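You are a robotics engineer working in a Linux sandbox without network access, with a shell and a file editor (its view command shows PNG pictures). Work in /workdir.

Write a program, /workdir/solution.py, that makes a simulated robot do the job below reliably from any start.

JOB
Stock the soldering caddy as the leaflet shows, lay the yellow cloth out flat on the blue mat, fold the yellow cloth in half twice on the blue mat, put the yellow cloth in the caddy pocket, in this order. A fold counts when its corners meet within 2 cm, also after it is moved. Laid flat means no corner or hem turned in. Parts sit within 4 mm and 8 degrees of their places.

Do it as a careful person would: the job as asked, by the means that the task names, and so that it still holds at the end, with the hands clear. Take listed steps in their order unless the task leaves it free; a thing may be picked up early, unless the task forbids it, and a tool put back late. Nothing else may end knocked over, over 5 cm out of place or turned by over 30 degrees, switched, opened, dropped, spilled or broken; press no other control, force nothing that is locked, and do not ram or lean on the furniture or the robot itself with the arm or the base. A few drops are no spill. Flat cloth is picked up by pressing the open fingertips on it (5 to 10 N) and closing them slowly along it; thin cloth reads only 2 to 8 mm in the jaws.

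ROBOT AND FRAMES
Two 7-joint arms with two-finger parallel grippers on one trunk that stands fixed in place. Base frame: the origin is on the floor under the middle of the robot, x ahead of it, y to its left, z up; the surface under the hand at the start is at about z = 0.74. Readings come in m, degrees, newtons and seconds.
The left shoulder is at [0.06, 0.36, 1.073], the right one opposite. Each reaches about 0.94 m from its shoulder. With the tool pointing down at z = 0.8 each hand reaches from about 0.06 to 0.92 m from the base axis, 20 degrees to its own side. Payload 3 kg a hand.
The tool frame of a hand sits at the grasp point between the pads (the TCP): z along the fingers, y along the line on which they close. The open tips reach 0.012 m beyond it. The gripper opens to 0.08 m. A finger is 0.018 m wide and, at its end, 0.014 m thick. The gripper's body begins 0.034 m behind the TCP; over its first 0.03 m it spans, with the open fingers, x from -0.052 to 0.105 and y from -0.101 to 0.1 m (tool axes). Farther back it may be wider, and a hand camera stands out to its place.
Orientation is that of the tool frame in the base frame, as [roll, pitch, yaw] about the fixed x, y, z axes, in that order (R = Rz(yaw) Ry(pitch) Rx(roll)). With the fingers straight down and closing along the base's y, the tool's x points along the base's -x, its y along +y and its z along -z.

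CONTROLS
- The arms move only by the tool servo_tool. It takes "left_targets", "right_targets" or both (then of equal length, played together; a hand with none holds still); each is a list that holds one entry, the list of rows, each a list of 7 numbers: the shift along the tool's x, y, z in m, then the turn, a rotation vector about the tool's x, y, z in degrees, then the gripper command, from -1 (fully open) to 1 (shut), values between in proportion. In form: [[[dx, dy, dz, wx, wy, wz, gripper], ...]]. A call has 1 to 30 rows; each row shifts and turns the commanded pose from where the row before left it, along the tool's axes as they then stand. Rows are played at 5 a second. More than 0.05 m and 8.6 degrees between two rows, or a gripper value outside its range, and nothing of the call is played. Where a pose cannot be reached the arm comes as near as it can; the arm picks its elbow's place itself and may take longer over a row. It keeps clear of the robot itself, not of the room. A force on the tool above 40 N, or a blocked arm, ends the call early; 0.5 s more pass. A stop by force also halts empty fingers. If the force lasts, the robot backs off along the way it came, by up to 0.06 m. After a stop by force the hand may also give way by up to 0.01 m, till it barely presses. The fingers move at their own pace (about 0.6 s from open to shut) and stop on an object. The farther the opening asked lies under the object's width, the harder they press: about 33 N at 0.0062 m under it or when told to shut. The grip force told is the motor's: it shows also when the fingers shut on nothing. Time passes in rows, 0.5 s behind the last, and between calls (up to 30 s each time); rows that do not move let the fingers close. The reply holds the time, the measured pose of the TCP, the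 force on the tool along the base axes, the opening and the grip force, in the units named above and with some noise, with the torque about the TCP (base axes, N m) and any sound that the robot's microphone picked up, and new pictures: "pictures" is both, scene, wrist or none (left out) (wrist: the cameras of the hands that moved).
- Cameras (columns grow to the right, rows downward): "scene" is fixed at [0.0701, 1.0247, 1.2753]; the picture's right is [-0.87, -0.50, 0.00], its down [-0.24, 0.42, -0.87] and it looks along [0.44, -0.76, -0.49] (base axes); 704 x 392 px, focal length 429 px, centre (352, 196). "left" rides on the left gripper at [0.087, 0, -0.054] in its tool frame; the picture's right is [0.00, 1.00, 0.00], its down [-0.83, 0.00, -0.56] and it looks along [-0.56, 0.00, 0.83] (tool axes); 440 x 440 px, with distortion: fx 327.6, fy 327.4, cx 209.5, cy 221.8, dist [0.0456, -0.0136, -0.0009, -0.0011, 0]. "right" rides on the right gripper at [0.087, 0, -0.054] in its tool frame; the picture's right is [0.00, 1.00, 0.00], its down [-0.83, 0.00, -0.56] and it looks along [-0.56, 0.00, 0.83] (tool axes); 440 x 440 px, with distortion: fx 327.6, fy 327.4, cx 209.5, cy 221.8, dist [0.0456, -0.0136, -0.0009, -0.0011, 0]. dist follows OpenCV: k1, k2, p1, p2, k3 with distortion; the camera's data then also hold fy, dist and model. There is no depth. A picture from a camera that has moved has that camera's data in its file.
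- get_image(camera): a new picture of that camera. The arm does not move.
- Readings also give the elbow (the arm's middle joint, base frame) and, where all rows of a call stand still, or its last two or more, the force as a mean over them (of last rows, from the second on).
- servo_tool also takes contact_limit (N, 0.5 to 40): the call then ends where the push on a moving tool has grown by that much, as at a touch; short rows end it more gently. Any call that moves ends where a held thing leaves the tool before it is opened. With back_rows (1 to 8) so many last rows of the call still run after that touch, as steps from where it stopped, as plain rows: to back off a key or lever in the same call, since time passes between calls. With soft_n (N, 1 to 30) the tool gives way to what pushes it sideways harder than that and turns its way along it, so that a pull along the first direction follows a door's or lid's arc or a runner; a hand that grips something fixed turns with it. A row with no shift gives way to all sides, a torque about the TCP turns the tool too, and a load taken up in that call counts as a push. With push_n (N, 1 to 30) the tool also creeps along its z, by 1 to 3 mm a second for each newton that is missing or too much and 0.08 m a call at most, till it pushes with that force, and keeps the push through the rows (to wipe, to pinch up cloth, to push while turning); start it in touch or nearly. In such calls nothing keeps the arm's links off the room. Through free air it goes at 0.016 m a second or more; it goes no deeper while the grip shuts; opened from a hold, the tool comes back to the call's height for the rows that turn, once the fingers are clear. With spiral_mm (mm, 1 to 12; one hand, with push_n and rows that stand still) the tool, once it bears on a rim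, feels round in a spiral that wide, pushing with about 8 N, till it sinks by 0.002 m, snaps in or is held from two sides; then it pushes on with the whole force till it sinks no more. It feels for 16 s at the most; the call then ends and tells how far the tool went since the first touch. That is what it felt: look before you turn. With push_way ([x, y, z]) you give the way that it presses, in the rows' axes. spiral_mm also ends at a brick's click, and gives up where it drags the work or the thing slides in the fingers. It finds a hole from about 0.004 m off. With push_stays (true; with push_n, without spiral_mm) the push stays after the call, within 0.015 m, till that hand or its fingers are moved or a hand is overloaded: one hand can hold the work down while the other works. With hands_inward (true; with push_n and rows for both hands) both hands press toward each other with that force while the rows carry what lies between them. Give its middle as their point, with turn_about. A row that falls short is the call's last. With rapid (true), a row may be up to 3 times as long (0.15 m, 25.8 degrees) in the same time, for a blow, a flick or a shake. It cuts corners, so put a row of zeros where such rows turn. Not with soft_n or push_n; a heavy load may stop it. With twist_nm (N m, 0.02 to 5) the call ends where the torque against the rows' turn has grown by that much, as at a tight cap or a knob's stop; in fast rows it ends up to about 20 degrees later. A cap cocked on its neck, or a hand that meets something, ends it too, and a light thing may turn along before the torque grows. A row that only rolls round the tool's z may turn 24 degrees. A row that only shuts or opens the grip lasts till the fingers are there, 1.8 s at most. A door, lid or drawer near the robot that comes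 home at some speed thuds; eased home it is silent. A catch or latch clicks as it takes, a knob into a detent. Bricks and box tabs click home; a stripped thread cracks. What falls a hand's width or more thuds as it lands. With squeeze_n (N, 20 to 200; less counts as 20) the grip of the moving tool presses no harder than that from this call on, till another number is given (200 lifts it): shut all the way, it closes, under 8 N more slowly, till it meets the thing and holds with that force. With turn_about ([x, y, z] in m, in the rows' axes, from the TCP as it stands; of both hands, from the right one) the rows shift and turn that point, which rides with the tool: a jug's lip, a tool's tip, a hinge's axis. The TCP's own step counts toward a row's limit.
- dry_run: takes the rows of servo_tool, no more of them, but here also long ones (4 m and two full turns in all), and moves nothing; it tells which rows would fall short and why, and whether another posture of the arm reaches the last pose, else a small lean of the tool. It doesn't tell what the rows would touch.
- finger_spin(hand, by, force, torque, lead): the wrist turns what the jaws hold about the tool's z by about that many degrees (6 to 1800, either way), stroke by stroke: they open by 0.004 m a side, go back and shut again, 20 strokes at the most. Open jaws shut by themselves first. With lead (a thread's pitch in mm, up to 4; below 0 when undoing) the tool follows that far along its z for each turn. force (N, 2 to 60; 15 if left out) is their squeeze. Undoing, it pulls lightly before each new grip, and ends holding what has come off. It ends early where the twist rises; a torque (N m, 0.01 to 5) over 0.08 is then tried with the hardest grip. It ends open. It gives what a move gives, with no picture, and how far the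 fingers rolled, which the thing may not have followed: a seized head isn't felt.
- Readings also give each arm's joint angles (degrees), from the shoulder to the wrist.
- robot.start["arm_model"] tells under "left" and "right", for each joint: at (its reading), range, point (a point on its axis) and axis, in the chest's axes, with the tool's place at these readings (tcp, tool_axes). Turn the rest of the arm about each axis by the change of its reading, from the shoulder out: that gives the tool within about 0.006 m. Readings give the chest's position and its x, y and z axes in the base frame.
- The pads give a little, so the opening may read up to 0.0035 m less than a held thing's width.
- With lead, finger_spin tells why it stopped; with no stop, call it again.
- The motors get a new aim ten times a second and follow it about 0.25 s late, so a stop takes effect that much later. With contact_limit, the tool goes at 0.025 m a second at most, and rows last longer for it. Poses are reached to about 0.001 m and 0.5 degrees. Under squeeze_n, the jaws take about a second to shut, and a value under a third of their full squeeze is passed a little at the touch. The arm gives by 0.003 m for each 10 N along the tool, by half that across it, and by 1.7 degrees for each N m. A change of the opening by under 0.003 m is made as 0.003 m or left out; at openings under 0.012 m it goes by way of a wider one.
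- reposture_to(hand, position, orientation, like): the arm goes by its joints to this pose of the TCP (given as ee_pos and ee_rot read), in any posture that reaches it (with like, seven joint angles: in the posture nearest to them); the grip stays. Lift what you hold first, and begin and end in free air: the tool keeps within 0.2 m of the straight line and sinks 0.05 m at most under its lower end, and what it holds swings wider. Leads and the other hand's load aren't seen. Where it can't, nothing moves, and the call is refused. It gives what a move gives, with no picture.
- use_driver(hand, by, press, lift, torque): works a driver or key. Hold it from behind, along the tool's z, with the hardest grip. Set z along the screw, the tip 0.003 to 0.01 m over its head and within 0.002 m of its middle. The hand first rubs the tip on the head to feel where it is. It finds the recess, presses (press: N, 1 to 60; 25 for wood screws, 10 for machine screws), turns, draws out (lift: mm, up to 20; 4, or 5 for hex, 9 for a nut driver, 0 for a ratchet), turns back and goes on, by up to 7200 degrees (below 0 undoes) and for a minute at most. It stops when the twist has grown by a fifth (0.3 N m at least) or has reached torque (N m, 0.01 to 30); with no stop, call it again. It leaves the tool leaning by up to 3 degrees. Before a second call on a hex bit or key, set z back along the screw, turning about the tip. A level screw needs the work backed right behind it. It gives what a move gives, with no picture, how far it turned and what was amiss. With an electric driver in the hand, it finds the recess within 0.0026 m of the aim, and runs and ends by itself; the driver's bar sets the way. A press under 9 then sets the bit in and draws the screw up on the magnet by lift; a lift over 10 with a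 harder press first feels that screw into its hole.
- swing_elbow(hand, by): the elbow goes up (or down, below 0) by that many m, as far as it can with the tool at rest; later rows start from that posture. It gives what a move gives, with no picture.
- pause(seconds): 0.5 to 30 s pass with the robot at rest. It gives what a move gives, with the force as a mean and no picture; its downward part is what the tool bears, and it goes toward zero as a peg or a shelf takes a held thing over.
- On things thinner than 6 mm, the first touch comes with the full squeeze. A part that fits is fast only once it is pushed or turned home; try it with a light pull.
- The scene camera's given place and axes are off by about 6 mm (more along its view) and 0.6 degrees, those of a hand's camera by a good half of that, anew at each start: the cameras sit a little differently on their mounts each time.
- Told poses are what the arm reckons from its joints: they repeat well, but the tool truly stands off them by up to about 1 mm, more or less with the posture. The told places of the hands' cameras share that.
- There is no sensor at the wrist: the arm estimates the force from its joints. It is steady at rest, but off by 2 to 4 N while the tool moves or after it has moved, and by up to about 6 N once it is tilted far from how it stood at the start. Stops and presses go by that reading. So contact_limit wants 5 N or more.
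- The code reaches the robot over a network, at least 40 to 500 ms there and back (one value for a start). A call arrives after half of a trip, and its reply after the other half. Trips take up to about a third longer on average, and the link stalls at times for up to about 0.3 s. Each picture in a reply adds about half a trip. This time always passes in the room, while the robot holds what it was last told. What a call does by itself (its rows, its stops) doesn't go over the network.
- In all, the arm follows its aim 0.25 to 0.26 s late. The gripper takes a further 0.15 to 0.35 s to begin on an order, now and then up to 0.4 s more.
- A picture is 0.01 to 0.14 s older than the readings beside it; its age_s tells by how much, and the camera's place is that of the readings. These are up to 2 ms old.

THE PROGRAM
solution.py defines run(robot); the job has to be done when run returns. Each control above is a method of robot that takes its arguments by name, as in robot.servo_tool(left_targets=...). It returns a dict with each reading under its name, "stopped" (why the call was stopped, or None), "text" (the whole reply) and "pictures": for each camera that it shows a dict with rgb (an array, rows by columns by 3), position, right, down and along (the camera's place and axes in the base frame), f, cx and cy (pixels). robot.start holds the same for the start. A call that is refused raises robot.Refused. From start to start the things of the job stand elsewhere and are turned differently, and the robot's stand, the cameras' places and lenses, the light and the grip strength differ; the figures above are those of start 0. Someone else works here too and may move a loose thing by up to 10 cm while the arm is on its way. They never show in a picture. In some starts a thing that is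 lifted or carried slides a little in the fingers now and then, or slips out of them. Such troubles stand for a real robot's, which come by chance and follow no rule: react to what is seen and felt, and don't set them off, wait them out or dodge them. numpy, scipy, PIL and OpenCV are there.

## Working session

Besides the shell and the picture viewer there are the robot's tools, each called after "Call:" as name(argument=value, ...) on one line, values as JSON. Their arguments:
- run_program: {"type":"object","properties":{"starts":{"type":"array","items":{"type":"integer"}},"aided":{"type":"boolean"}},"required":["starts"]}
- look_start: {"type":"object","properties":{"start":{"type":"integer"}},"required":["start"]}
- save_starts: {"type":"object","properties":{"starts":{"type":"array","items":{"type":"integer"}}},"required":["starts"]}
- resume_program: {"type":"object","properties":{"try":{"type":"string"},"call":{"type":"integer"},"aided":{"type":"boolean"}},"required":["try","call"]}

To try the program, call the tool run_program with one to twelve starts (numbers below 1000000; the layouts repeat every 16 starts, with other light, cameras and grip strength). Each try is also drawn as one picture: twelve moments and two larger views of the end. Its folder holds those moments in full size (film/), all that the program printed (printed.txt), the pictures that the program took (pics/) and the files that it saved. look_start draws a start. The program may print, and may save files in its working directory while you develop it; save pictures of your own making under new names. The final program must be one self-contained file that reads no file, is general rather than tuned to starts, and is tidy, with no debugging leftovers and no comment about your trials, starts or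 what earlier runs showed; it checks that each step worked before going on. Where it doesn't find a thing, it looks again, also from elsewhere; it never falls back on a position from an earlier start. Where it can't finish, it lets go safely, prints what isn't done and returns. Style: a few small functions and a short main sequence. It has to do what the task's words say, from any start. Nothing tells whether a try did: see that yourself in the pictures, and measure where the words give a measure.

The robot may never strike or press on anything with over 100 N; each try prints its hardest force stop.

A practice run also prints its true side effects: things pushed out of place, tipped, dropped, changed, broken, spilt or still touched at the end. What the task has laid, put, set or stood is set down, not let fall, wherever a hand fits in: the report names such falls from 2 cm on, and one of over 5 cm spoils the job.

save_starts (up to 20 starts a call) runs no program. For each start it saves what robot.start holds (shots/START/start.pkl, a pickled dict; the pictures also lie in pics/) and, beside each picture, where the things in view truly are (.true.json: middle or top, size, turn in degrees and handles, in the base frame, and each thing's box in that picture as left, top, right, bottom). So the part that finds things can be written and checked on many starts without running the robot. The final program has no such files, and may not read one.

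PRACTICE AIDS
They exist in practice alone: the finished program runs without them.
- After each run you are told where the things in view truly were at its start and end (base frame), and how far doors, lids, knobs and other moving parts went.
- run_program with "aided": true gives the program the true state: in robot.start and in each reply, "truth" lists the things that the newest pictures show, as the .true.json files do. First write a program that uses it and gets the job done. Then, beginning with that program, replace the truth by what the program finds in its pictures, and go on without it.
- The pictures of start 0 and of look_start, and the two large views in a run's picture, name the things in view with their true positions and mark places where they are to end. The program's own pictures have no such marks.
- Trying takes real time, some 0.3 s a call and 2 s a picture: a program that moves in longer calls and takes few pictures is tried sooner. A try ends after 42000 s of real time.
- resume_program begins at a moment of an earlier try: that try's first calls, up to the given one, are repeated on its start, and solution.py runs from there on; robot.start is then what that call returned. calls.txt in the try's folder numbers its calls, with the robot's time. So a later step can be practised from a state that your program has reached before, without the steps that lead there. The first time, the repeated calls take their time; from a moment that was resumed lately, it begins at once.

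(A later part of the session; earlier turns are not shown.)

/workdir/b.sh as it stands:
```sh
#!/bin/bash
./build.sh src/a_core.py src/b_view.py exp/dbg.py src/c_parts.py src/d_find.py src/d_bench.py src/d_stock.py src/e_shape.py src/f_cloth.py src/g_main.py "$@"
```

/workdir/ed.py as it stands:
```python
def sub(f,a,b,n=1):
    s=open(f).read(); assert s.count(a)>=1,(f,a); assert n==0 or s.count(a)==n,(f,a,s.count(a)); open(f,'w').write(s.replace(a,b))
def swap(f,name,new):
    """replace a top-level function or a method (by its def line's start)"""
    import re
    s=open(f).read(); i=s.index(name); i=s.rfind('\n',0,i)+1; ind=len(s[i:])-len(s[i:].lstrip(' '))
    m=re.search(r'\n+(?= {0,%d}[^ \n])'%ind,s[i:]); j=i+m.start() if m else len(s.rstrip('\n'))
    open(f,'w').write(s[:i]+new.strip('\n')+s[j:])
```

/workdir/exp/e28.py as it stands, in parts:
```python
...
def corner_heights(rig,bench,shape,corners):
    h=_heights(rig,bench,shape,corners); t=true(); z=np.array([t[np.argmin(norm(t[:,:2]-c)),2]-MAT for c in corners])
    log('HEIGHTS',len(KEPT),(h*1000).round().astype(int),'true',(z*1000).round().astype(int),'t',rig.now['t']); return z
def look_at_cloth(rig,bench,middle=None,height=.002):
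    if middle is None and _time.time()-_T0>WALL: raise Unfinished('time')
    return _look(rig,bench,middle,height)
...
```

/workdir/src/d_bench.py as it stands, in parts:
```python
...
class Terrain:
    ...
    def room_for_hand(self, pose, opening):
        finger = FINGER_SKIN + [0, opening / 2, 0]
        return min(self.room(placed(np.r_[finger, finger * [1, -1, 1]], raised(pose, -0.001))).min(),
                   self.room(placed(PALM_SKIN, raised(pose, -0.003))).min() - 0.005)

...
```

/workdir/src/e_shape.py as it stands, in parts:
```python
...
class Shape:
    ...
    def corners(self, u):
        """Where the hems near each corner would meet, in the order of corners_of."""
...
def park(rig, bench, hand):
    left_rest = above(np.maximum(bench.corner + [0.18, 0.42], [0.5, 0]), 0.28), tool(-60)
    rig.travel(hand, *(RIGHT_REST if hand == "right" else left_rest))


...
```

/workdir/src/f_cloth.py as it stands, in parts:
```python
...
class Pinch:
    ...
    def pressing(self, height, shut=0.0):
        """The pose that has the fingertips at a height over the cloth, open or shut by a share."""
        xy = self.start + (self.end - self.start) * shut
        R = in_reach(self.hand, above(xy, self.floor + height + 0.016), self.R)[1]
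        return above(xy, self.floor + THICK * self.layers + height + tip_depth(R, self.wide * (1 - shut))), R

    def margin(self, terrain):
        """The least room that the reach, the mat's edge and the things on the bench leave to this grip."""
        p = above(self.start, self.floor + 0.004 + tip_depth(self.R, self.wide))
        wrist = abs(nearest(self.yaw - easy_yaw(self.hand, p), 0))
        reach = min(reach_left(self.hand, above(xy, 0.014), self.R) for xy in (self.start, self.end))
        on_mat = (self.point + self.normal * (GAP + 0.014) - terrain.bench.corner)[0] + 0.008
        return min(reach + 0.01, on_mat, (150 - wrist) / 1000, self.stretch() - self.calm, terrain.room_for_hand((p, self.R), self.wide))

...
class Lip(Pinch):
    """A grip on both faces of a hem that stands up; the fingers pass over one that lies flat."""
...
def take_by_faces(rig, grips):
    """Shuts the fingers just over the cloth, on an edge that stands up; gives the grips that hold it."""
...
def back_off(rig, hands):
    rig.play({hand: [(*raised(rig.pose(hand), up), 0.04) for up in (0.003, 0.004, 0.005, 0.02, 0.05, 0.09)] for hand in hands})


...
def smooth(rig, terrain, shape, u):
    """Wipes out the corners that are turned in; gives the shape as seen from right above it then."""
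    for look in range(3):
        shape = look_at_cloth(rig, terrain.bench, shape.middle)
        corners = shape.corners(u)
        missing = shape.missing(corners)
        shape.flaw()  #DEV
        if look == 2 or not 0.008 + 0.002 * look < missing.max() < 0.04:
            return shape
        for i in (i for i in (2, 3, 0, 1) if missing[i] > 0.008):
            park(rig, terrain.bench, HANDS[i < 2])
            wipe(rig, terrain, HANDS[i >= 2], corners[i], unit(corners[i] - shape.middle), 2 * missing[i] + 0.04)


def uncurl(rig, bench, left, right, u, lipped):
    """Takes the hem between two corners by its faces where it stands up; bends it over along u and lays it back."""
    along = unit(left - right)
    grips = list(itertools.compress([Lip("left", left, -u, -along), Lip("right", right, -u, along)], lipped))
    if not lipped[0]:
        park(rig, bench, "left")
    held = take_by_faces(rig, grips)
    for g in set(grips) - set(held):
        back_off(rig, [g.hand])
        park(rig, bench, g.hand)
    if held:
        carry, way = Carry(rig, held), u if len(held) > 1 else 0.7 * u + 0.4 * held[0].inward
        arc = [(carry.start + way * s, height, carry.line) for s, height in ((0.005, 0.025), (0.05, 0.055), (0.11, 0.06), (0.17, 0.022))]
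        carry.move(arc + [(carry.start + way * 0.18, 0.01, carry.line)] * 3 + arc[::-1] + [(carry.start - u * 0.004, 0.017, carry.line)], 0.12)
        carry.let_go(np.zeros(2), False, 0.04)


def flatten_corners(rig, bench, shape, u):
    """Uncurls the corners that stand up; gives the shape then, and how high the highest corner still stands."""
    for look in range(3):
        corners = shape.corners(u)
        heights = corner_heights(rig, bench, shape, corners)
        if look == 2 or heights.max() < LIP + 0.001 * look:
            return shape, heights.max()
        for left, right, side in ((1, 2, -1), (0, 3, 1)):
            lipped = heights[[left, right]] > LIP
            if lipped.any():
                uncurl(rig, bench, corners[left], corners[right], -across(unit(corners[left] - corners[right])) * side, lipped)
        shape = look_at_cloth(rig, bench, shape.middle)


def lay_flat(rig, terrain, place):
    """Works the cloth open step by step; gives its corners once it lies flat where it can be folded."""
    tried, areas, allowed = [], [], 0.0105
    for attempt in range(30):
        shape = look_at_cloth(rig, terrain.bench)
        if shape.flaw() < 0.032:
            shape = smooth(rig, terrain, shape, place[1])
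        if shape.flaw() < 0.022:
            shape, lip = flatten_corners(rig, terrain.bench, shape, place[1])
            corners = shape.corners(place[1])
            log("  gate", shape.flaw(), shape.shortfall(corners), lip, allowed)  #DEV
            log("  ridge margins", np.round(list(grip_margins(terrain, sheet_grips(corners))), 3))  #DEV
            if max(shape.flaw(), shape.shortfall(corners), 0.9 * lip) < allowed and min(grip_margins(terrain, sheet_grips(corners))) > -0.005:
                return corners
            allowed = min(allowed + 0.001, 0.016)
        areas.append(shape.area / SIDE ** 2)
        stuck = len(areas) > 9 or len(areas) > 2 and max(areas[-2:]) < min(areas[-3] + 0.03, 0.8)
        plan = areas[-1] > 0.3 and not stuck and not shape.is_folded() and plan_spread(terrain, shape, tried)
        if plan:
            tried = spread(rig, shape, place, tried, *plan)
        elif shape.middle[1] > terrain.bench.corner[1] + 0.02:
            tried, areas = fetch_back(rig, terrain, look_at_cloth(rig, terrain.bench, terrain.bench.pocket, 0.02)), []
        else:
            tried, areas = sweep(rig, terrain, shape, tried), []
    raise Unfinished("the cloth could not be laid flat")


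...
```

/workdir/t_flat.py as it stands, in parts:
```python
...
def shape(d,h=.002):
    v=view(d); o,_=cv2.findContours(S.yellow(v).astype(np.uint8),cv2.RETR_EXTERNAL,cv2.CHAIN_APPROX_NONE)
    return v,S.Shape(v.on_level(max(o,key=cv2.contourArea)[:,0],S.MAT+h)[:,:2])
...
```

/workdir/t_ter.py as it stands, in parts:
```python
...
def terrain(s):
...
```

```bash
cd /workdir && cat src/e_shape.py exp/e28.py src/g_main.py
```

```text
# ---------------------------------------------------------------- the cloth: its shape

SIDE = 0.295
STEP = 0.002


class Shape:
    """The cloth's outline on the mat as seen from an eye, counterclockwise in even steps, with its tips."""

    def __init__(self, points, eye):
        ring = np.r_[points, points[:1]]
        along = np.r_[0, np.cumsum(norm(np.diff(ring, axis=0)))]
        ring = np.stack([np.interp(np.arange(0, along[-1], STEP), along, c) for c in ring.T], 1)
        area = cv2.contourArea(ring.astype(np.float32), oriented=True)
        self.ring = ndimage.gaussian_filter1d(ring if area > 0 else ring[::-1], 0.7, axis=0, mode="wrap")
        self.area, self.middle, self.eye = abs(area), ring.mean(0), eye
        back, ahead = (np.roll(self.ring, k, 0) - self.ring for k in (12, -12))
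        angle = (heading(back.T) - heading(ahead.T)) % 360
        self.tips = list(np.nonzero((angle == ndimage.minimum_filter1d(angle, 21, mode="wrap")) & (angle < 140))[0])

    def __getitem__(self, index):
        return self.ring[index % len(self.ring)]

    def between(self, i, j):
        return self[np.arange(i, j + np.sign(j - i), np.sign(j - i))]

    def line(self, i, j):
        """A point of the outline between two indices, and the outward normal there."""
        points = self.between(min(i, j), max(i, j))
        half = len(points) // 2
        return points.mean(0), -across(unit(points[-half:].mean(0) - points[:half].mean(0)))

    def waviness(self, i, j):
        points = self.between(i, j)
        return abs((points - points[0]) @ across(unit(points[-1] - points[0]))).max()

    def corner(self, i):
        """Where the hems at a tip would meet, and how much (0 to 1) the tip looks like a flat corner."""
        (a, m), (b, n) = self.line(i - 28, i - 7), self.line(i + 7, i + 28)
        if abs(m @ n) > 0.8:
            return self[i], 0.0
        meet = np.linalg.solve([m, n], [a @ m, b @ n])
        missing = norm(self.between(i - 8, i + 8) - meet).min()
        wavy = sum(self.waviness(i + 2 * s, i + 55 * s) for s in (-1, 1))
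        return meet, np.exp(-(m @ n / 0.33) ** 2 - (missing / 0.012) ** 2 - (wavy / 0.028) ** 2)

    def frame(self, u):
        """The rectangle that the hems lie on: its middle, its direction nearest to u, and its size along and across that."""
        def misfit(x):
            return (abs((self.ring - x[:2]) @ np.c_[toward(x[2]), across(toward(x[2]))]) - x[3:] / 2).max(1)

        angle = nearest(cv2.minAreaRect(np.float32(self.ring * 1000))[2], heading(u), 90)
        x = np.r_[self.middle, angle, np.ptp(self.ring @ np.c_[toward(angle), across(toward(angle))], axis=0) - 0.005]
        for scale in (0.004, 0.0015):
            x = least_squares(misfit, x, loss="cauchy", f_scale=scale, x_scale=[1, 1, 400, 1, 1]).x
        return x[:2], toward(x[2]), x[3:]

    def corners(self, u):
        """Where the hems near each corner would meet, in the order of corners_of."""
        middle, u, size = self.frame(u)
        axes, found = np.c_[u, across(u)], []
        for corner in (corners_of(middle, u, *size) - middle) @ axes:
            inside = (corner - (self.ring - middle) @ axes) * np.sign(corner)
            hems = [inside[(abs(inside[:, 1 - k] - 0.04) < 0.027) & (inside[:, k] < 0.03), k] for k in (0, 1)]
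            found.append(middle + axes @ (corner - np.sign(corner) * [np.percentile(np.r_[hem, 0.03], 30) for hem in hems]))
        return np.array(found)

    def missing(self, corners):
        return np.array([norm(self.ring - corner).min() for corner in corners])

    def ends(self, corners):
        """The points of the outline that lie farthest toward the corners."""
        return self.ring[np.argmax(self.ring @ (corners - self.middle).T, 0)]

    def shortfall(self, corners):
        """How much the shortest hem lacks."""
        return SIDE - norm(self.ends(corners) - np.roll(self.ends(corners), 1, 0)).min()

    def flaw(self):
        """How much (m) a hem or a corner lacks at worst, if the cloth is to lie flat."""
        middle, u, size = self.frame(toward(0))
        missing = self.missing(self.corners(u))
        dent = (size / 2 - abs((self.ring - middle) @ np.c_[u, across(u)])).min(1).max()
        log("  flat?", round(self.area / SIDE ** 2, 3), size, np.round(missing, 3), dent)  #DEV
        return max(*missing, *abs(size - SIDE), 0.75 * dent, (1 - self.area / SIDE ** 2) * 0.22)

    def mismatch(self, u, deep, wide):
        """By how much (m) layers stand out at worst, if the cloth is to be folded to this size; a lack counts for less."""
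        corners = self.corners(u)
        excess = norm(corners - np.roll(corners, -1, 0)) - [deep, wide, deep, wide]
        log("  folded?", (excess * 1000).round(1), "missing", (self.missing(corners) * 1000).round(), round(self.area / deep / wide, 3))  #DEV
        return max(excess.max(), -excess.min() / 3, self.missing(corners).max() / 3, (1 - self.area / deep / wide) / 25)

    def is_folded(self):
        return self.area < 0.6 * SIDE ** 2 and self.area > 0.85 * np.prod(cv2.minAreaRect(np.float32(self.ring))[1])

    def edge(self, start, way):
        """Where the outline lies from a place in the cloth, going one way."""
        ahead = (abs((self.ring - start) @ across(way)) < 0.035) & ((self.ring - start) @ way > 0)
        return start + way * np.percentile((self.ring[ahead] - start) @ way, 40)


def corners_of(middle, u, deep, wide):
    """Near left, far left, far right and near right."""
    return np.array([middle + u * deep / 2 * a + across(u) * wide / 2 * b for a, b in ((-1, 1), (1, 1), (1, -1), (-1, -1))])


def park(rig, bench, hand):
    left_rest = above(np.maximum(bench.corner + [0.18, 0.42], [0.5, 0]), 0.28), tool(-60)
    rig.travel(hand, *(RIGHT_REST if hand == "right" else left_rest))


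def camera_over(middle):
    """The right hand's pose for a look at a place, from as nearly above it as the arm reaches."""
    out = unit(middle - SHOULDER["right"][:2])
    for pitch in range(28, -1, -4):
        pose = camera_at(above(middle - out * 0.37 * np.tan(np.radians(28 - pitch)), 0.37), max(heading(out), 20), pitch)
        if reach_left("right", *pose) > 0.01:
            break
    return pose


def look_at_cloth(rig, bench, middle=None, height=0.002):
    """The cloth's shape, seen from above a place or over the whole free strip, failing that from elsewhere."""
    rig.lift(HANDS, 0.1)
    park(rig, bench, "left")
    wide = [camera_at(above(bench.corner + [0.075, y], 0.47), 0, 10) for y in (-0.2, 0.1, -0.35)]
    for pose in wide if middle is None else [camera_over(middle)] + wide:
        rig.travel("right", *pose)
        view = bench.note(rig.view("right"))
        cl("state" if middle is None else "close")  #DEV
        outlines, _ = cv2.findContours(yellow(view).astype(np.uint8), cv2.RETR_EXTERNAL, cv2.CHAIN_APPROX_NONE)
        if any(cv2.contourArea(outline) > 1500 for outline in outlines):
            return Shape(view.on_level(max(outlines, key=cv2.contourArea)[:, 0], MAT + height)[:, :2], view.at)
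    raise Unfinished("the cloth was not found")


def corner_heights(rig, bench, shape, corners):
    """How high the corners stand: as far up their lines of sight from above as a low view across the cloth shows yellow."""
    ends, ups, heights = shape.ends(corners), np.arange(0, 0.04, 0.0005), np.zeros(4)
    for hand, other, pair in (("left", "right", [2, 3]), ("right", "left", [0, 1])):
        way = unit(corners[pair].mean(0) - shape.middle)
        park(rig, bench, other)
        rig.travel(hand, *in_reach(hand, *camera_at(above(shape.middle - way * 0.13, 0.14), heading(way), -24)))
        view = rig.view(hand)
        keep("low", view, shape, corners, pair)  #DEV
        for i in pair:
            foot = above(ends[i] + unit(shape.middle - ends[i]) * 0.003, 0.002)
            sight = foot + np.outer(ups, (shape.eye - foot) / (shape.eye - foot)[2])
            heights[i] = max(ups[sample(yellow(view), view.pixels(sight)) > 0.5], default=0)
    return heights
PICS='none'; T_STOCK=800; WALL=9300; KEPT=[]
import pickle as _pk
_look,_advance,_flat,_heights=look_at_cloth,advance,lay_flat,corner_heights
def keep(tag,view,shape,corners,pair):
    KEPT.append(dict(tag=tag,shot=view.shot,at=view.at,R=view.R,fingers=view.fingers,ring=shape.ring,eye=shape.eye,middle=shape.middle,corners=corners,pair=pair,true=true()))
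    _pk.dump(KEPT[-1],open('keep%03d.pkl'%len(KEPT),'wb'))
def peek(rig,bench,shape,u):
    c=shape.corners(u); out=unit(c[1]-SHOULDER['right'][:2])
    rig.travel('right',*in_reach('right',*camera_at(above(c[1]-out*.07,.22),max(heading(out),20),20))); keep('peek',rig.view('right'),shape,c,[1])
def corner_heights(rig,bench,shape,corners):
    h=_heights(rig,bench,shape,corners); t=true(); z=np.array([t[np.argmin(norm(t[:,:2]-c)),2]-MAT for c in corners])
    log('HEIGHTS',len(KEPT),(h*1000).round().astype(int),'true',(z*1000).round().astype(int),'t',rig.now['t']); return z
def look_at_cloth(rig,bench,middle=None,height=.002):
    if middle is None and _time.time()-_T0>WALL: raise Unfinished('time')
    return _look(rig,bench,middle,height)
def advance(rig,bench,aside):
    if rig.now['t']>T_STOCK: raise Unfinished('stock time')
    return _advance(rig,bench,aside)
def lay_flat(*a):
    global PICS
    PICS='none'; r=_flat(*a); PICS='wrist'; return r
def run(robot):
    import traceback
    rig=Rig(robot); note_truth(robot.start); bench=meet_bench(rig)
    log('SETUP',START,(bench.caddy[0].round(4).tolist(),rig.mount['left'].round(4).tolist(),rig.mount['right'].round(4).tolist()))
    for step in (stock,stow_cloth):
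        try: step(rig,bench); print(step.__name__,'done',rig.now['t'])
        except Unfinished as why: print('UNFINISHED',why); clear_hands(rig)
        except Exception: log(traceback.format_exc()); print('CRASH',step.__name__); clear_hands(rig)
        say(rig,'END '+step.__name__)
# ---------------------------------------------------------------- the job

def clear_hands(rig):
    """Sets down whatever a hand still holds, and takes both hands up."""
    for hand in HANDS:
        if rig.opening[hand] < 0.015 and rig.width(hand) > EMPTY:
            rig.move({hand: [(above(rig.pose(hand)[0], 0.02), None)]}, 0.05, contact_limit=7)
            rig.play({hand: [(*rig.pose(hand), rig.width(hand) + 0.02)] * 3})
    rig.lift(HANDS, CRUISE)


def run(robot):
    rig, undone = Rig(robot), ["stocking the caddy", "laying out, folding and stowing the cloth"]
    try:
        bench = meet_bench(rig)
        stock(rig, bench)
        undone.pop(0)
        stow_cloth(rig, bench)
    except (Unfinished, robot.Refused) as why:
        print("Not done: %s (%s)." % ("; ".join(undone), why))
        clear_hands(rig)
```

```bash
cd /workdir && python3 - <<'E'
from ed import *
f='src/f_cloth.py'
sub(f,'''def uncurl(rig, bench, left, right, u, lipped):''','''def uncurl(rig, terrain, left, right, u, lipped):''')
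sub(f,'''    grips = list(itertools.compress([Lip("left", left, -u, -along), Lip("right", right, -u, along)], lipped))
    if not lipped[0]:
        park(rig, bench, "left")
    held = take_by_faces(rig, grips)
    for g in set(grips) - set(held):
        back_off(rig, [g.hand])
        park(rig, bench, g.hand)
''','''    grips = [g for g in itertools.compress([Lip("left", left, -u, -along), Lip("right", right, -u, along)], lipped) if g.margin(terrain) > -0.005]
    if all(g.hand == "right" for g in grips):
        park(rig, terrain.bench, "left")
    held = take_by_faces(rig, grips) if grips else []
    for g in set(grips) - set(held):
        back_off(rig, [g.hand])
        park(rig, terrain.bench, g.hand)
''')
sub(f,'''def flatten_corners(rig, bench, shape, u):''','''def flatten_corners(rig, terrain, shape, u):''')
sub(f,'''        heights = corner_heights(rig, bench, shape, corners)''','''        heights = corner_heights(rig, terrain.bench, shape, corners)''')
sub(f,'''                uncurl(rig, bench, corners[left]''','''                uncurl(rig, terrain, corners[left]''')
sub(f,'''        shape = look_at_cloth(rig, bench, shape.middle)


def lay_flat''','''        shape = look_at_cloth(rig, terrain.bench, shape.middle)


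def lay_flat''')
sub(f,'''flatten_corners(rig, terrain.bench, shape, place[1])''','''flatten_corners(rig, terrain, shape, place[1])''')
E
./b.sh exp/e28.py && time python3 t_smoke3.py 640 2>&1 | tail -30; cat t_smoke3.py
```

```text
2012 solution.py
st done 5.6
stow_cloth done 508.6
640 198 508.6 {'look_at_cloth': [81, 61, 6], 'sweep': [27, 311, 187], 'spread': [42, 106, 4], 'corner_heights': [179, 353, 72], 'uncurl': [23, 127, 4], 'pinch_up': [57, 34, 77], 'drape': [44, 85, 4], 'take_stack': [54, 61, 32], 'lay_in_pocket': [3, 60, 31], 'fetch_back': [27, 128, 29]}
HEIGHTS 2 [16, 13, 12, 12] true [18, 13, 13, 13] t 90.9
HEIGHTS 4 [1, 3, 2, 2] true [3, 3, 3, 3] t 146.4
  gate 0.0014 0.0027 0.003 0.0105
HEIGHTS 8 [16, 17, 12, 2] true [18, 18, 13, 3] t 343.9
HEIGHTS 10 [1, 2, 2, 2] true [3, 3, 3, 3] t 399.8
  gate 0.0014 0.0027 0.003 0.0105
# smoke test of the cloth chain with a synthetic cloth; reports the least room per calling function. args: start (of run 039)
from fake import *
import inspect,collections,warnings; warnings.simplefilter('ignore')
ST=int(sys.argv[1]); L=ST%16; rng=np.random.default_rng(ST); FREE=pickle.load(open('v/free.pkl','rb'))[ST]
T=start_truth(L); bc=T['caddy board']['centre']; c=(np.array([bc[0],bc[1]+.035,.772]),np.eye(3)); C=np.array(bc[:2])-[.185,.25]
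W={'poly':C+[.2,-.2]+np.array([[0,.06],[.07,0],[.02,-.08],[-.06,-.03]])}
DEV=hasattr(S,'TRUTH')
def setc(poly,own,z=[.745]*4):
    W['poly']=poly; W['z']=np.array(z)
    if DEV: S.TRUTH['yellow cloth']={'own_corners':np.c_[own,z].tolist(),'lies_open':1,'top_z':.75}
ROOM=collections.defaultdict(lambda:[9,9,9]); TER=[]
class F(Fake):
    def get_image(s,camera):
        p=np.array(s.n[camera+'_ee_pos']); R=Ro.from_euler('xyz',s.n[camera+'_ee_rot'],degrees=True).as_matrix()
        d=dict(position=p+R@S.LENS,right=R@[0,1,0],down=R@[-.829,0,-.559],along=R@[-.559,0,.829],f=327.,cx=215.,cy=220.,rgb=np.zeros((440,440,3),np.uint8)+np.uint8([60,100,140]))
        v=S.View(d,np.zeros(6)); P=np.c_[W['poly'],[.742]*4]; cv2.fillPoly(d['rgb'],[np.int32(v.pixels(P)*16)],(220,180,10),shift=4)
        for i in range(4):
            if W['z'][i]>.746:
                a,b=S.unit(P[i-1]-P[i])*.02,S.unit(P[(i+1)%4]-P[i])*.02
                cv2.fillPoly(d['rgb'],[np.int32(v.pixels(np.array([P[i]+a,P[i]+b,P[i]+(a+b)*.25+[0,0,W['z'][i]-.742]]))*16)],(220,180,10),shift=4)
        for f in p+S.fingers(s.n[camera+'_grip_width'])@R.T: cv2.fillConvexPoly(d['rgb'],cv2.convexHull(np.int32(v.pixels(f))),(20,20,20))
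        if inspect.stack()[2][3]=='corner_heights': cv2.imwrite('/workdir/v/low_%s.png'%camera,d['rgb'][:,:,::-1])
        return {'pictures':{camera:d}}
    def servo_tool(s,**k):
        who=[f[3] for f in inspect.stack() if f[3] in('uncurl','corner_heights','take_stack','lay_in_pocket','drape','spread','sweep','wipe','pinch_up','look_at_cloth','fetch_back')]
        if TER and who:
            at={h:(np.array(s.n[h+'_ee_pos']),Ro.from_euler('xyz',s.n[h+'_ee_rot'],degrees=True)) for h in S.HANDS}; op={h:s.n[h+'_grip_width'] for h in S.HANDS}
            for i in range(len(next(v for n,v in k.items() if n.endswith('targets'))[0])):
                for h in S.HANDS:
                    if h+'_targets' in k: r=k[h+'_targets'][0][i]; p,R=at[h]; at[h]=p+R.apply(r[:3]),R*Ro.from_rotvec(r[3:6],degrees=True); op[h]=(1-r[6])*.04
                P={h:(p,R.as_matrix()) for h,(p,R) in at.items()}
                now=[min(TER[0].room_for_hand(S.raised(P[h],.003),op[h]) for h in P),S.arms_apart(P['left'],P['right']),min(S.reach_left(h,*P[h]) for h in P)]
                ROOM[who[-1]]=np.minimum(ROOM[who[-1]],now)
        return super().servo_tool(**k)
r=F(L,[]); del r.start['truth']; r.n.pop('truth'); setc(W['poly'],W['poly'])
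def mb(rig):
    b=S.Bench(c,S.leaflet_parts(),[rig.view('left')]); b.grey=np.array([90.,90,90]); b.free=FREE.copy(); b.note=lambda v:v; return b
S.meet_bench=mb
def st(rig,b):
    for p in b.parts: p.pose=b.seat(p,90)
    rig.travel('left',S.above(c[0],.3),S.tool(-60)); rig.travel('right',*S.RIGHT_REST)
    TER.append(S.Terrain(b,b.solids()))
S.stock=st
def wrap(name,after,before=None):
    f=getattr(S,name)
    def g(*a):
        if before: before(*a)
        x=f(*a); after(*a); return x
    setattr(S,name,g)
loose=lambda *a: setc(*[C+[.2,-.2]+np.array([[.1,.14],[.1,-.14],[-.1,-.05],[-.12,.14]])]*2)
wrap('sweep',loose); wrap('fetch_back',loose)
wrap('spread',lambda rig,sh,place,*a: setc(*[S.corners_of(*place,.295,.295)]*2,.74+rng.choice([.003,.013,.018],4)))
wrap('uncurl',lambda *a: setc(W['poly'],W['poly'],np.where(rng.random(4)<.5,.743,W['z'])))
def draped(rig,grips,hem,way,*a):
    if grips[-1].layers==1: u=S.across(way); k=S.corners_of(hem+way*.07,u,.295,.145)
    else: k=S.corners_of(hem+way*.07,way,.146,.146)
    setc(k,k)
N=[0]
def pk(rig,b,g,c):
    N[0]+=1; k=S.corners_of(b.pocket,S.toward(2),.147+.03*(N[0]==1),.147); setc(k,k)
wrap('lay_in_pocket',pk); wrap('drape',draped)
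_w=S.Rig.width
S.Rig.width=lambda s,h: 0.0 if inspect.stack()[2][3]=='take_by_faces' and rng.random()<.2 else _w(s,h)
S.run(r); print(ST,r.calls,r.n['t'],{k:np.round(np.array(v)*1000).astype(int).tolist() for k,v in ROOM.items()})
if DEV: print('\n'.join(l[:170] for l in open('/tmp/off/log.txt').read().split('\n') if l.startswith(('HEIGHTS','  gate','Trace','  File','  KEPT')) or 'Error' in l or len(sys.argv)>2)[-1500:])
real	0m4.950s
user	0m4.811s
sys	0m0.248s
```

```bash
cd /workdir && python3 - <<'E'
from ed import *
f='src/f_cloth.py'
sub(f,'''    grips = [g for g in itertools.compress([Lip("left", left, -u, -along), Lip("right", right, -u, along)], lipped) if g.margin(terrain) > -0.005]
''','''    grips = itertools.compress([Lip("left", left, -u, -along), Lip("right", right, -u, along)], lipped)
    grips = [g for g in grips if terrain.room_for_hand(g.pressing(0.004), g.wide) > -0.003]
''')
E
./b.sh exp/e28.py && for s in 640 643 648 655; do python3 t_smoke3.py $s 2>&1 | tail -9| cut -c1-330; done; cat src/d_bench.py
```

```text
2013 solution.py
st done 5.6
stow_cloth done 508.6
640 198 508.6 {'look_at_cloth': [81, 61, 6], 'sweep': [27, 311, 187], 'spread': [42, 106, 4], 'corner_heights': [179, 353, 72], 'uncurl': [23, 127, 4], 'pinch_up': [57, 34, 77], 'drape': [44, 85, 4], 'take_stack': [54, 61, 32], 'lay_in_pocket': [3, 60, 31], 'fetch_back': [27, 128, 29]}
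HEIGHTS 2 [16, 13, 12, 12] true [18, 13, 13, 13] t 90.9
HEIGHTS 4 [1, 3, 2, 2] true [3, 3, 3, 3] t 146.4
  gate 0.0014 0.0027 0.003 0.0105
HEIGHTS 8 [16, 17, 12, 2] true [18, 18, 13, 3] t 343.9
HEIGHTS 10 [1, 2, 2, 2] true [3, 3, 3, 3] t 399.8
  gate 0.0014 0.0027 0.003 0.0105
  gate 0.0012 0.0013 0.003 0.0105
HEIGHTS 8 [10, 2, 16, 2] true [13, 3, 18, 3] t 348.0
HEIGHTS 10 [2, 1, 16, 2] true [3, 3, 18, 3] t 402.5
HEIGHTS 12 [2, 2, 16, 2] true [3, 3, 18, 3] t 436.0
  gate 0.0013 0.0021 0.018 0.0105
HEIGHTS 14 [12, 3, 13, 2] true [13, 3, 13, 3] t 487.7
HEIGHTS 16 [1, 3, 13, 2] true [3, 3, 13, 3] t 542.2
HEIGHTS 18 [1, 2, 2, 2] true [3, 3, 3, 3] t 575.7
  gate 0.0014 0.0027 0.003 0.0115
HEIGHTS 28 [2, 2, 12, 2] true [3, 3, 13, 3] t 839.0
HEIGHTS 30 [2, 2, 2, 2] true [3, 3, 3, 3] t 873.1
  gate 0.0009 0.002 0.003 0.0105
  KEPT OFF [0.6116, -0.1626, 0.7966] [-0.04, 0.0, 0.012]
  KEPT OFF [0.6226, -0.1773, 0.782] [-0.035, 0.0, 0.0105]
  KEPT OFF [0.6004, -0.1827, 0.7847] [-0.015, 0.0, 0.0045]
  KEPT OFF [0.6132, -0.1881, 0.7768] [-0.02, 0.0, 0.006]
  KEPT OFF [0.6261, -0.1935, 0.769] [-0.015, 0.0, 0.0045]
  KEPT OFF [0.6389, -0.1989, 0.7611] [-0.02, 0.0, 0.006]
  gate 0.0013 0.0021 0.003 0.0105
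HEIGHTS 10 [2, 17, 2, 12] true [3, 18, 3, 13] t 370.1
HEIGHTS 12 [2, 3, 2, 12] true [3, 3, 3, 13] t 427.4
HEIGHTS 14 [2, 1, 2, 12] true [3, 3, 3, 13] t 460.9
  gate 0.0012 0.0014 0.013 0.0105
HEIGHTS 16 [12, 17, 2, 12] true [13, 18, 3, 13] t 512.6
HEIGHTS 18 [2, 17, 2, 1] true [3, 18, 3, 3] t 571.9
HEIGHTS 20 [2, 2, 2, 2] true [3, 3, 3, 3] t 611.2
  gate 0.0013 0.0025 0.003 0.0115
# ---------------------------------------------------------------- the bench

CELL = 0.002
LEVELS = MAT + 0.0001 + np.r_[np.arange(0, 0.11, 0.002), np.arange(0.11, 0.28, 0.01)]
FIXTURES = [box((-0.135, -0.285, -0.032), (0.135, 0.215, -0.022)), box((-0.106, -0.271, -0.03), (0.106, 0.065, -0.018)),
            box((-0.122, -0.285, -0.03), (0.122, -0.27, -0.012)), box((-0.122, 0.06, -0.03), (0.122, 0.082, -0.012)),
            box((-0.106, -0.064, -0.02), (0.106, 0.065, 0)), box((-0.106, -0.271, -0.02), (0.106, -0.264, 0)),
            box((-0.106, -0.271, -0.02), (-0.1, 0, 0)), box((0.1, -0.271, -0.02), (0.106, 0, 0)),
            box((-0.2, -0.82, -0.032), (0.3, -0.775, 0.015))]
SHELF = np.array([0.25, 0.11, 0.285])


class Bench:
    """Where the caddy and the parts are, and where the mat has been seen to be free."""

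    def __init__(self, caddy, parts, views):
        self.caddy, self.parts = caddy, parts
        board = placed(np.mgrid[-0.12:0.12:0.005, 0.085:0.205:0.005, -0.022:-0.021].reshape(3, -1).T, caddy)
        self.grey = np.nanmedian(np.vstack([sample(view.rgb, view.pixels(board), np.nan) for view in views]), 0)
        self.grid = np.mgrid[-0.36:0.46:CELL, -0.8:0.66:CELL, 0:1][..., 0].transpose(1, 2, 0) + above(caddy[0], 0)
        self.free = self.grid[..., 0] < caddy[0][0] + np.where(self.grid[..., 1] < caddy[0][1] - 0.66, 0.28, 0.15)
        self.corner, self.pocket = placed(np.array([[-0.185, -0.285, 0], [0, -0.164, 0]]), caddy)[:, :2]

    def note(self, view):
        self.free |= sample((blue(view) | yellow(view)) & ~view.covered_by(view.fingers, 3), view.pixels(self.grid)) > 0.5
        return classify(view, self.parts, self.grey)

    def cells(self, points):
        return (points[..., :2] - self.grid[0, 0, :2]) / CELL

    def footprint(self, corners):
        mask = np.zeros(self.free.shape, np.uint8)
        return cv2.fillConvexPoly(mask, cv2.convexHull(np.int32(self.cells(corners)[:, ::-1] * 16)), 1, shift=4) > 0

    def solids(self, but=()):
        return [solid for part in self.parts if part.pose and part not in but for solid in part.at()]

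    def heights(self, solids):
        """The height of everything on the bench; what is not known behind the board is taken to rise like the leaflet."""
        for solid in solids:
            self.free |= cv2.dilate(np.uint8(self.footprint(solid)), np.ones((7, 7))) > 0
        patches = ndimage.label(self.free)[0]
        heights = MAT + np.clip(2.7 * CELL * (cv2.distanceTransform(np.uint8(patches != patches[0, 0]), cv2.DIST_L2, 5) - 1), 0, 0.265)
        for solid in [placed(corners, self.caddy) for corners in FIXTURES] + solids:
            faces, under = ConvexHull(solid).equations, self.footprint(solid)
            faces = faces[faces[:, 2] > 0.05]
            heights[under] = np.maximum(heights[under], ((self.grid[under][:, :2] @ faces[:, :2].T + faces[:, 3]) / -faces[:, 2]).min(1))
        return heights

    def under_shelf(self, pose):
        """Whether the hand keeps clear of the wall shelf behind the board."""
        return not (placed(placed(PALM_SKIN, pose), inverse(self.caddy)) > SHELF).all(1).any()

    def seat(self, part, yaw):
        return compose(self.caddy, (np.r_[part.hole, HOLE_FLOOR - CADDY_TOP + part.size[2] / 2], turn(UP, yaw)))


def skin(solids, step):
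    """Points all over the faces of convex solids."""
    weights = np.array([(a, b, 40 - a - b) for a in range(41) for b in range(41 - a)]) / 40
    points = np.vstack([weights @ corners[face] for corners in solids for face in ConvexHull(corners).simplices])
    return points[np.unique(np.round(points / step), axis=0, return_index=True)[1]]


PALM_SKIN = skin(PALM, 0.008)
FINGER_SKIN = skin([box((-0.009, 0, -0.008), (0.009, 0.014, 0.012)), box((-0.0105, 0.005, -0.034), (0.0105, 0.027, -0.008))], 0.003)


class Terrain:
    """The room that the bench leaves to a hand that comes straight down."""

    def __init__(self, bench, solids):
        self.bench, self.heights = bench, bench.heights(solids)
        gaps = [cv2.distanceTransform(np.uint8(self.heights < z), cv2.DIST_L2, 5) * CELL for z in LEVELS]
        self.gaps = np.array([0 * gaps[0]] + gaps, np.float32)

    def cell(self, points):
        return tuple(np.clip(np.int32(self.bench.cells(points) + 0.5), 0, np.array(self.heights.shape) - 1).T)

    def room(self, points):
        """The level distance from each point to anything that is as high."""
        return self.gaps[(np.searchsorted(LEVELS, points[:, 2]), *self.cell(points))] - CELL / 2

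    def room_for_hand(self, pose, opening):
        finger = FINGER_SKIN + [0, opening / 2, 0]
        return min(self.room(placed(np.r_[finger, finger * [1, -1, 1]], raised(pose, -0.001))).min(),
                   self.room(placed(PALM_SKIN, raised(pose, -0.003))).min() - 0.005)

    def keep_off(self, p, R):
        """The place, drawn back as far as it takes to keep the gripper's body off the things on the bench."""
        places, palm = p + np.arange(0, 0.3, 0.005)[:, None] * [-1, 0, 0.3], PALM_SKIN @ R.T - 0.003 * UP
        q = next((q for q in places if self.room(q + palm).min() > 0), p)  #DEV
        if norm(q - p) > 0.001 and p[2] < MAT + 0.06: log("  KEPT OFF", p, q - p)  #DEV
        return next((q for q in places if self.room(q + palm).min() > 0), p)
```

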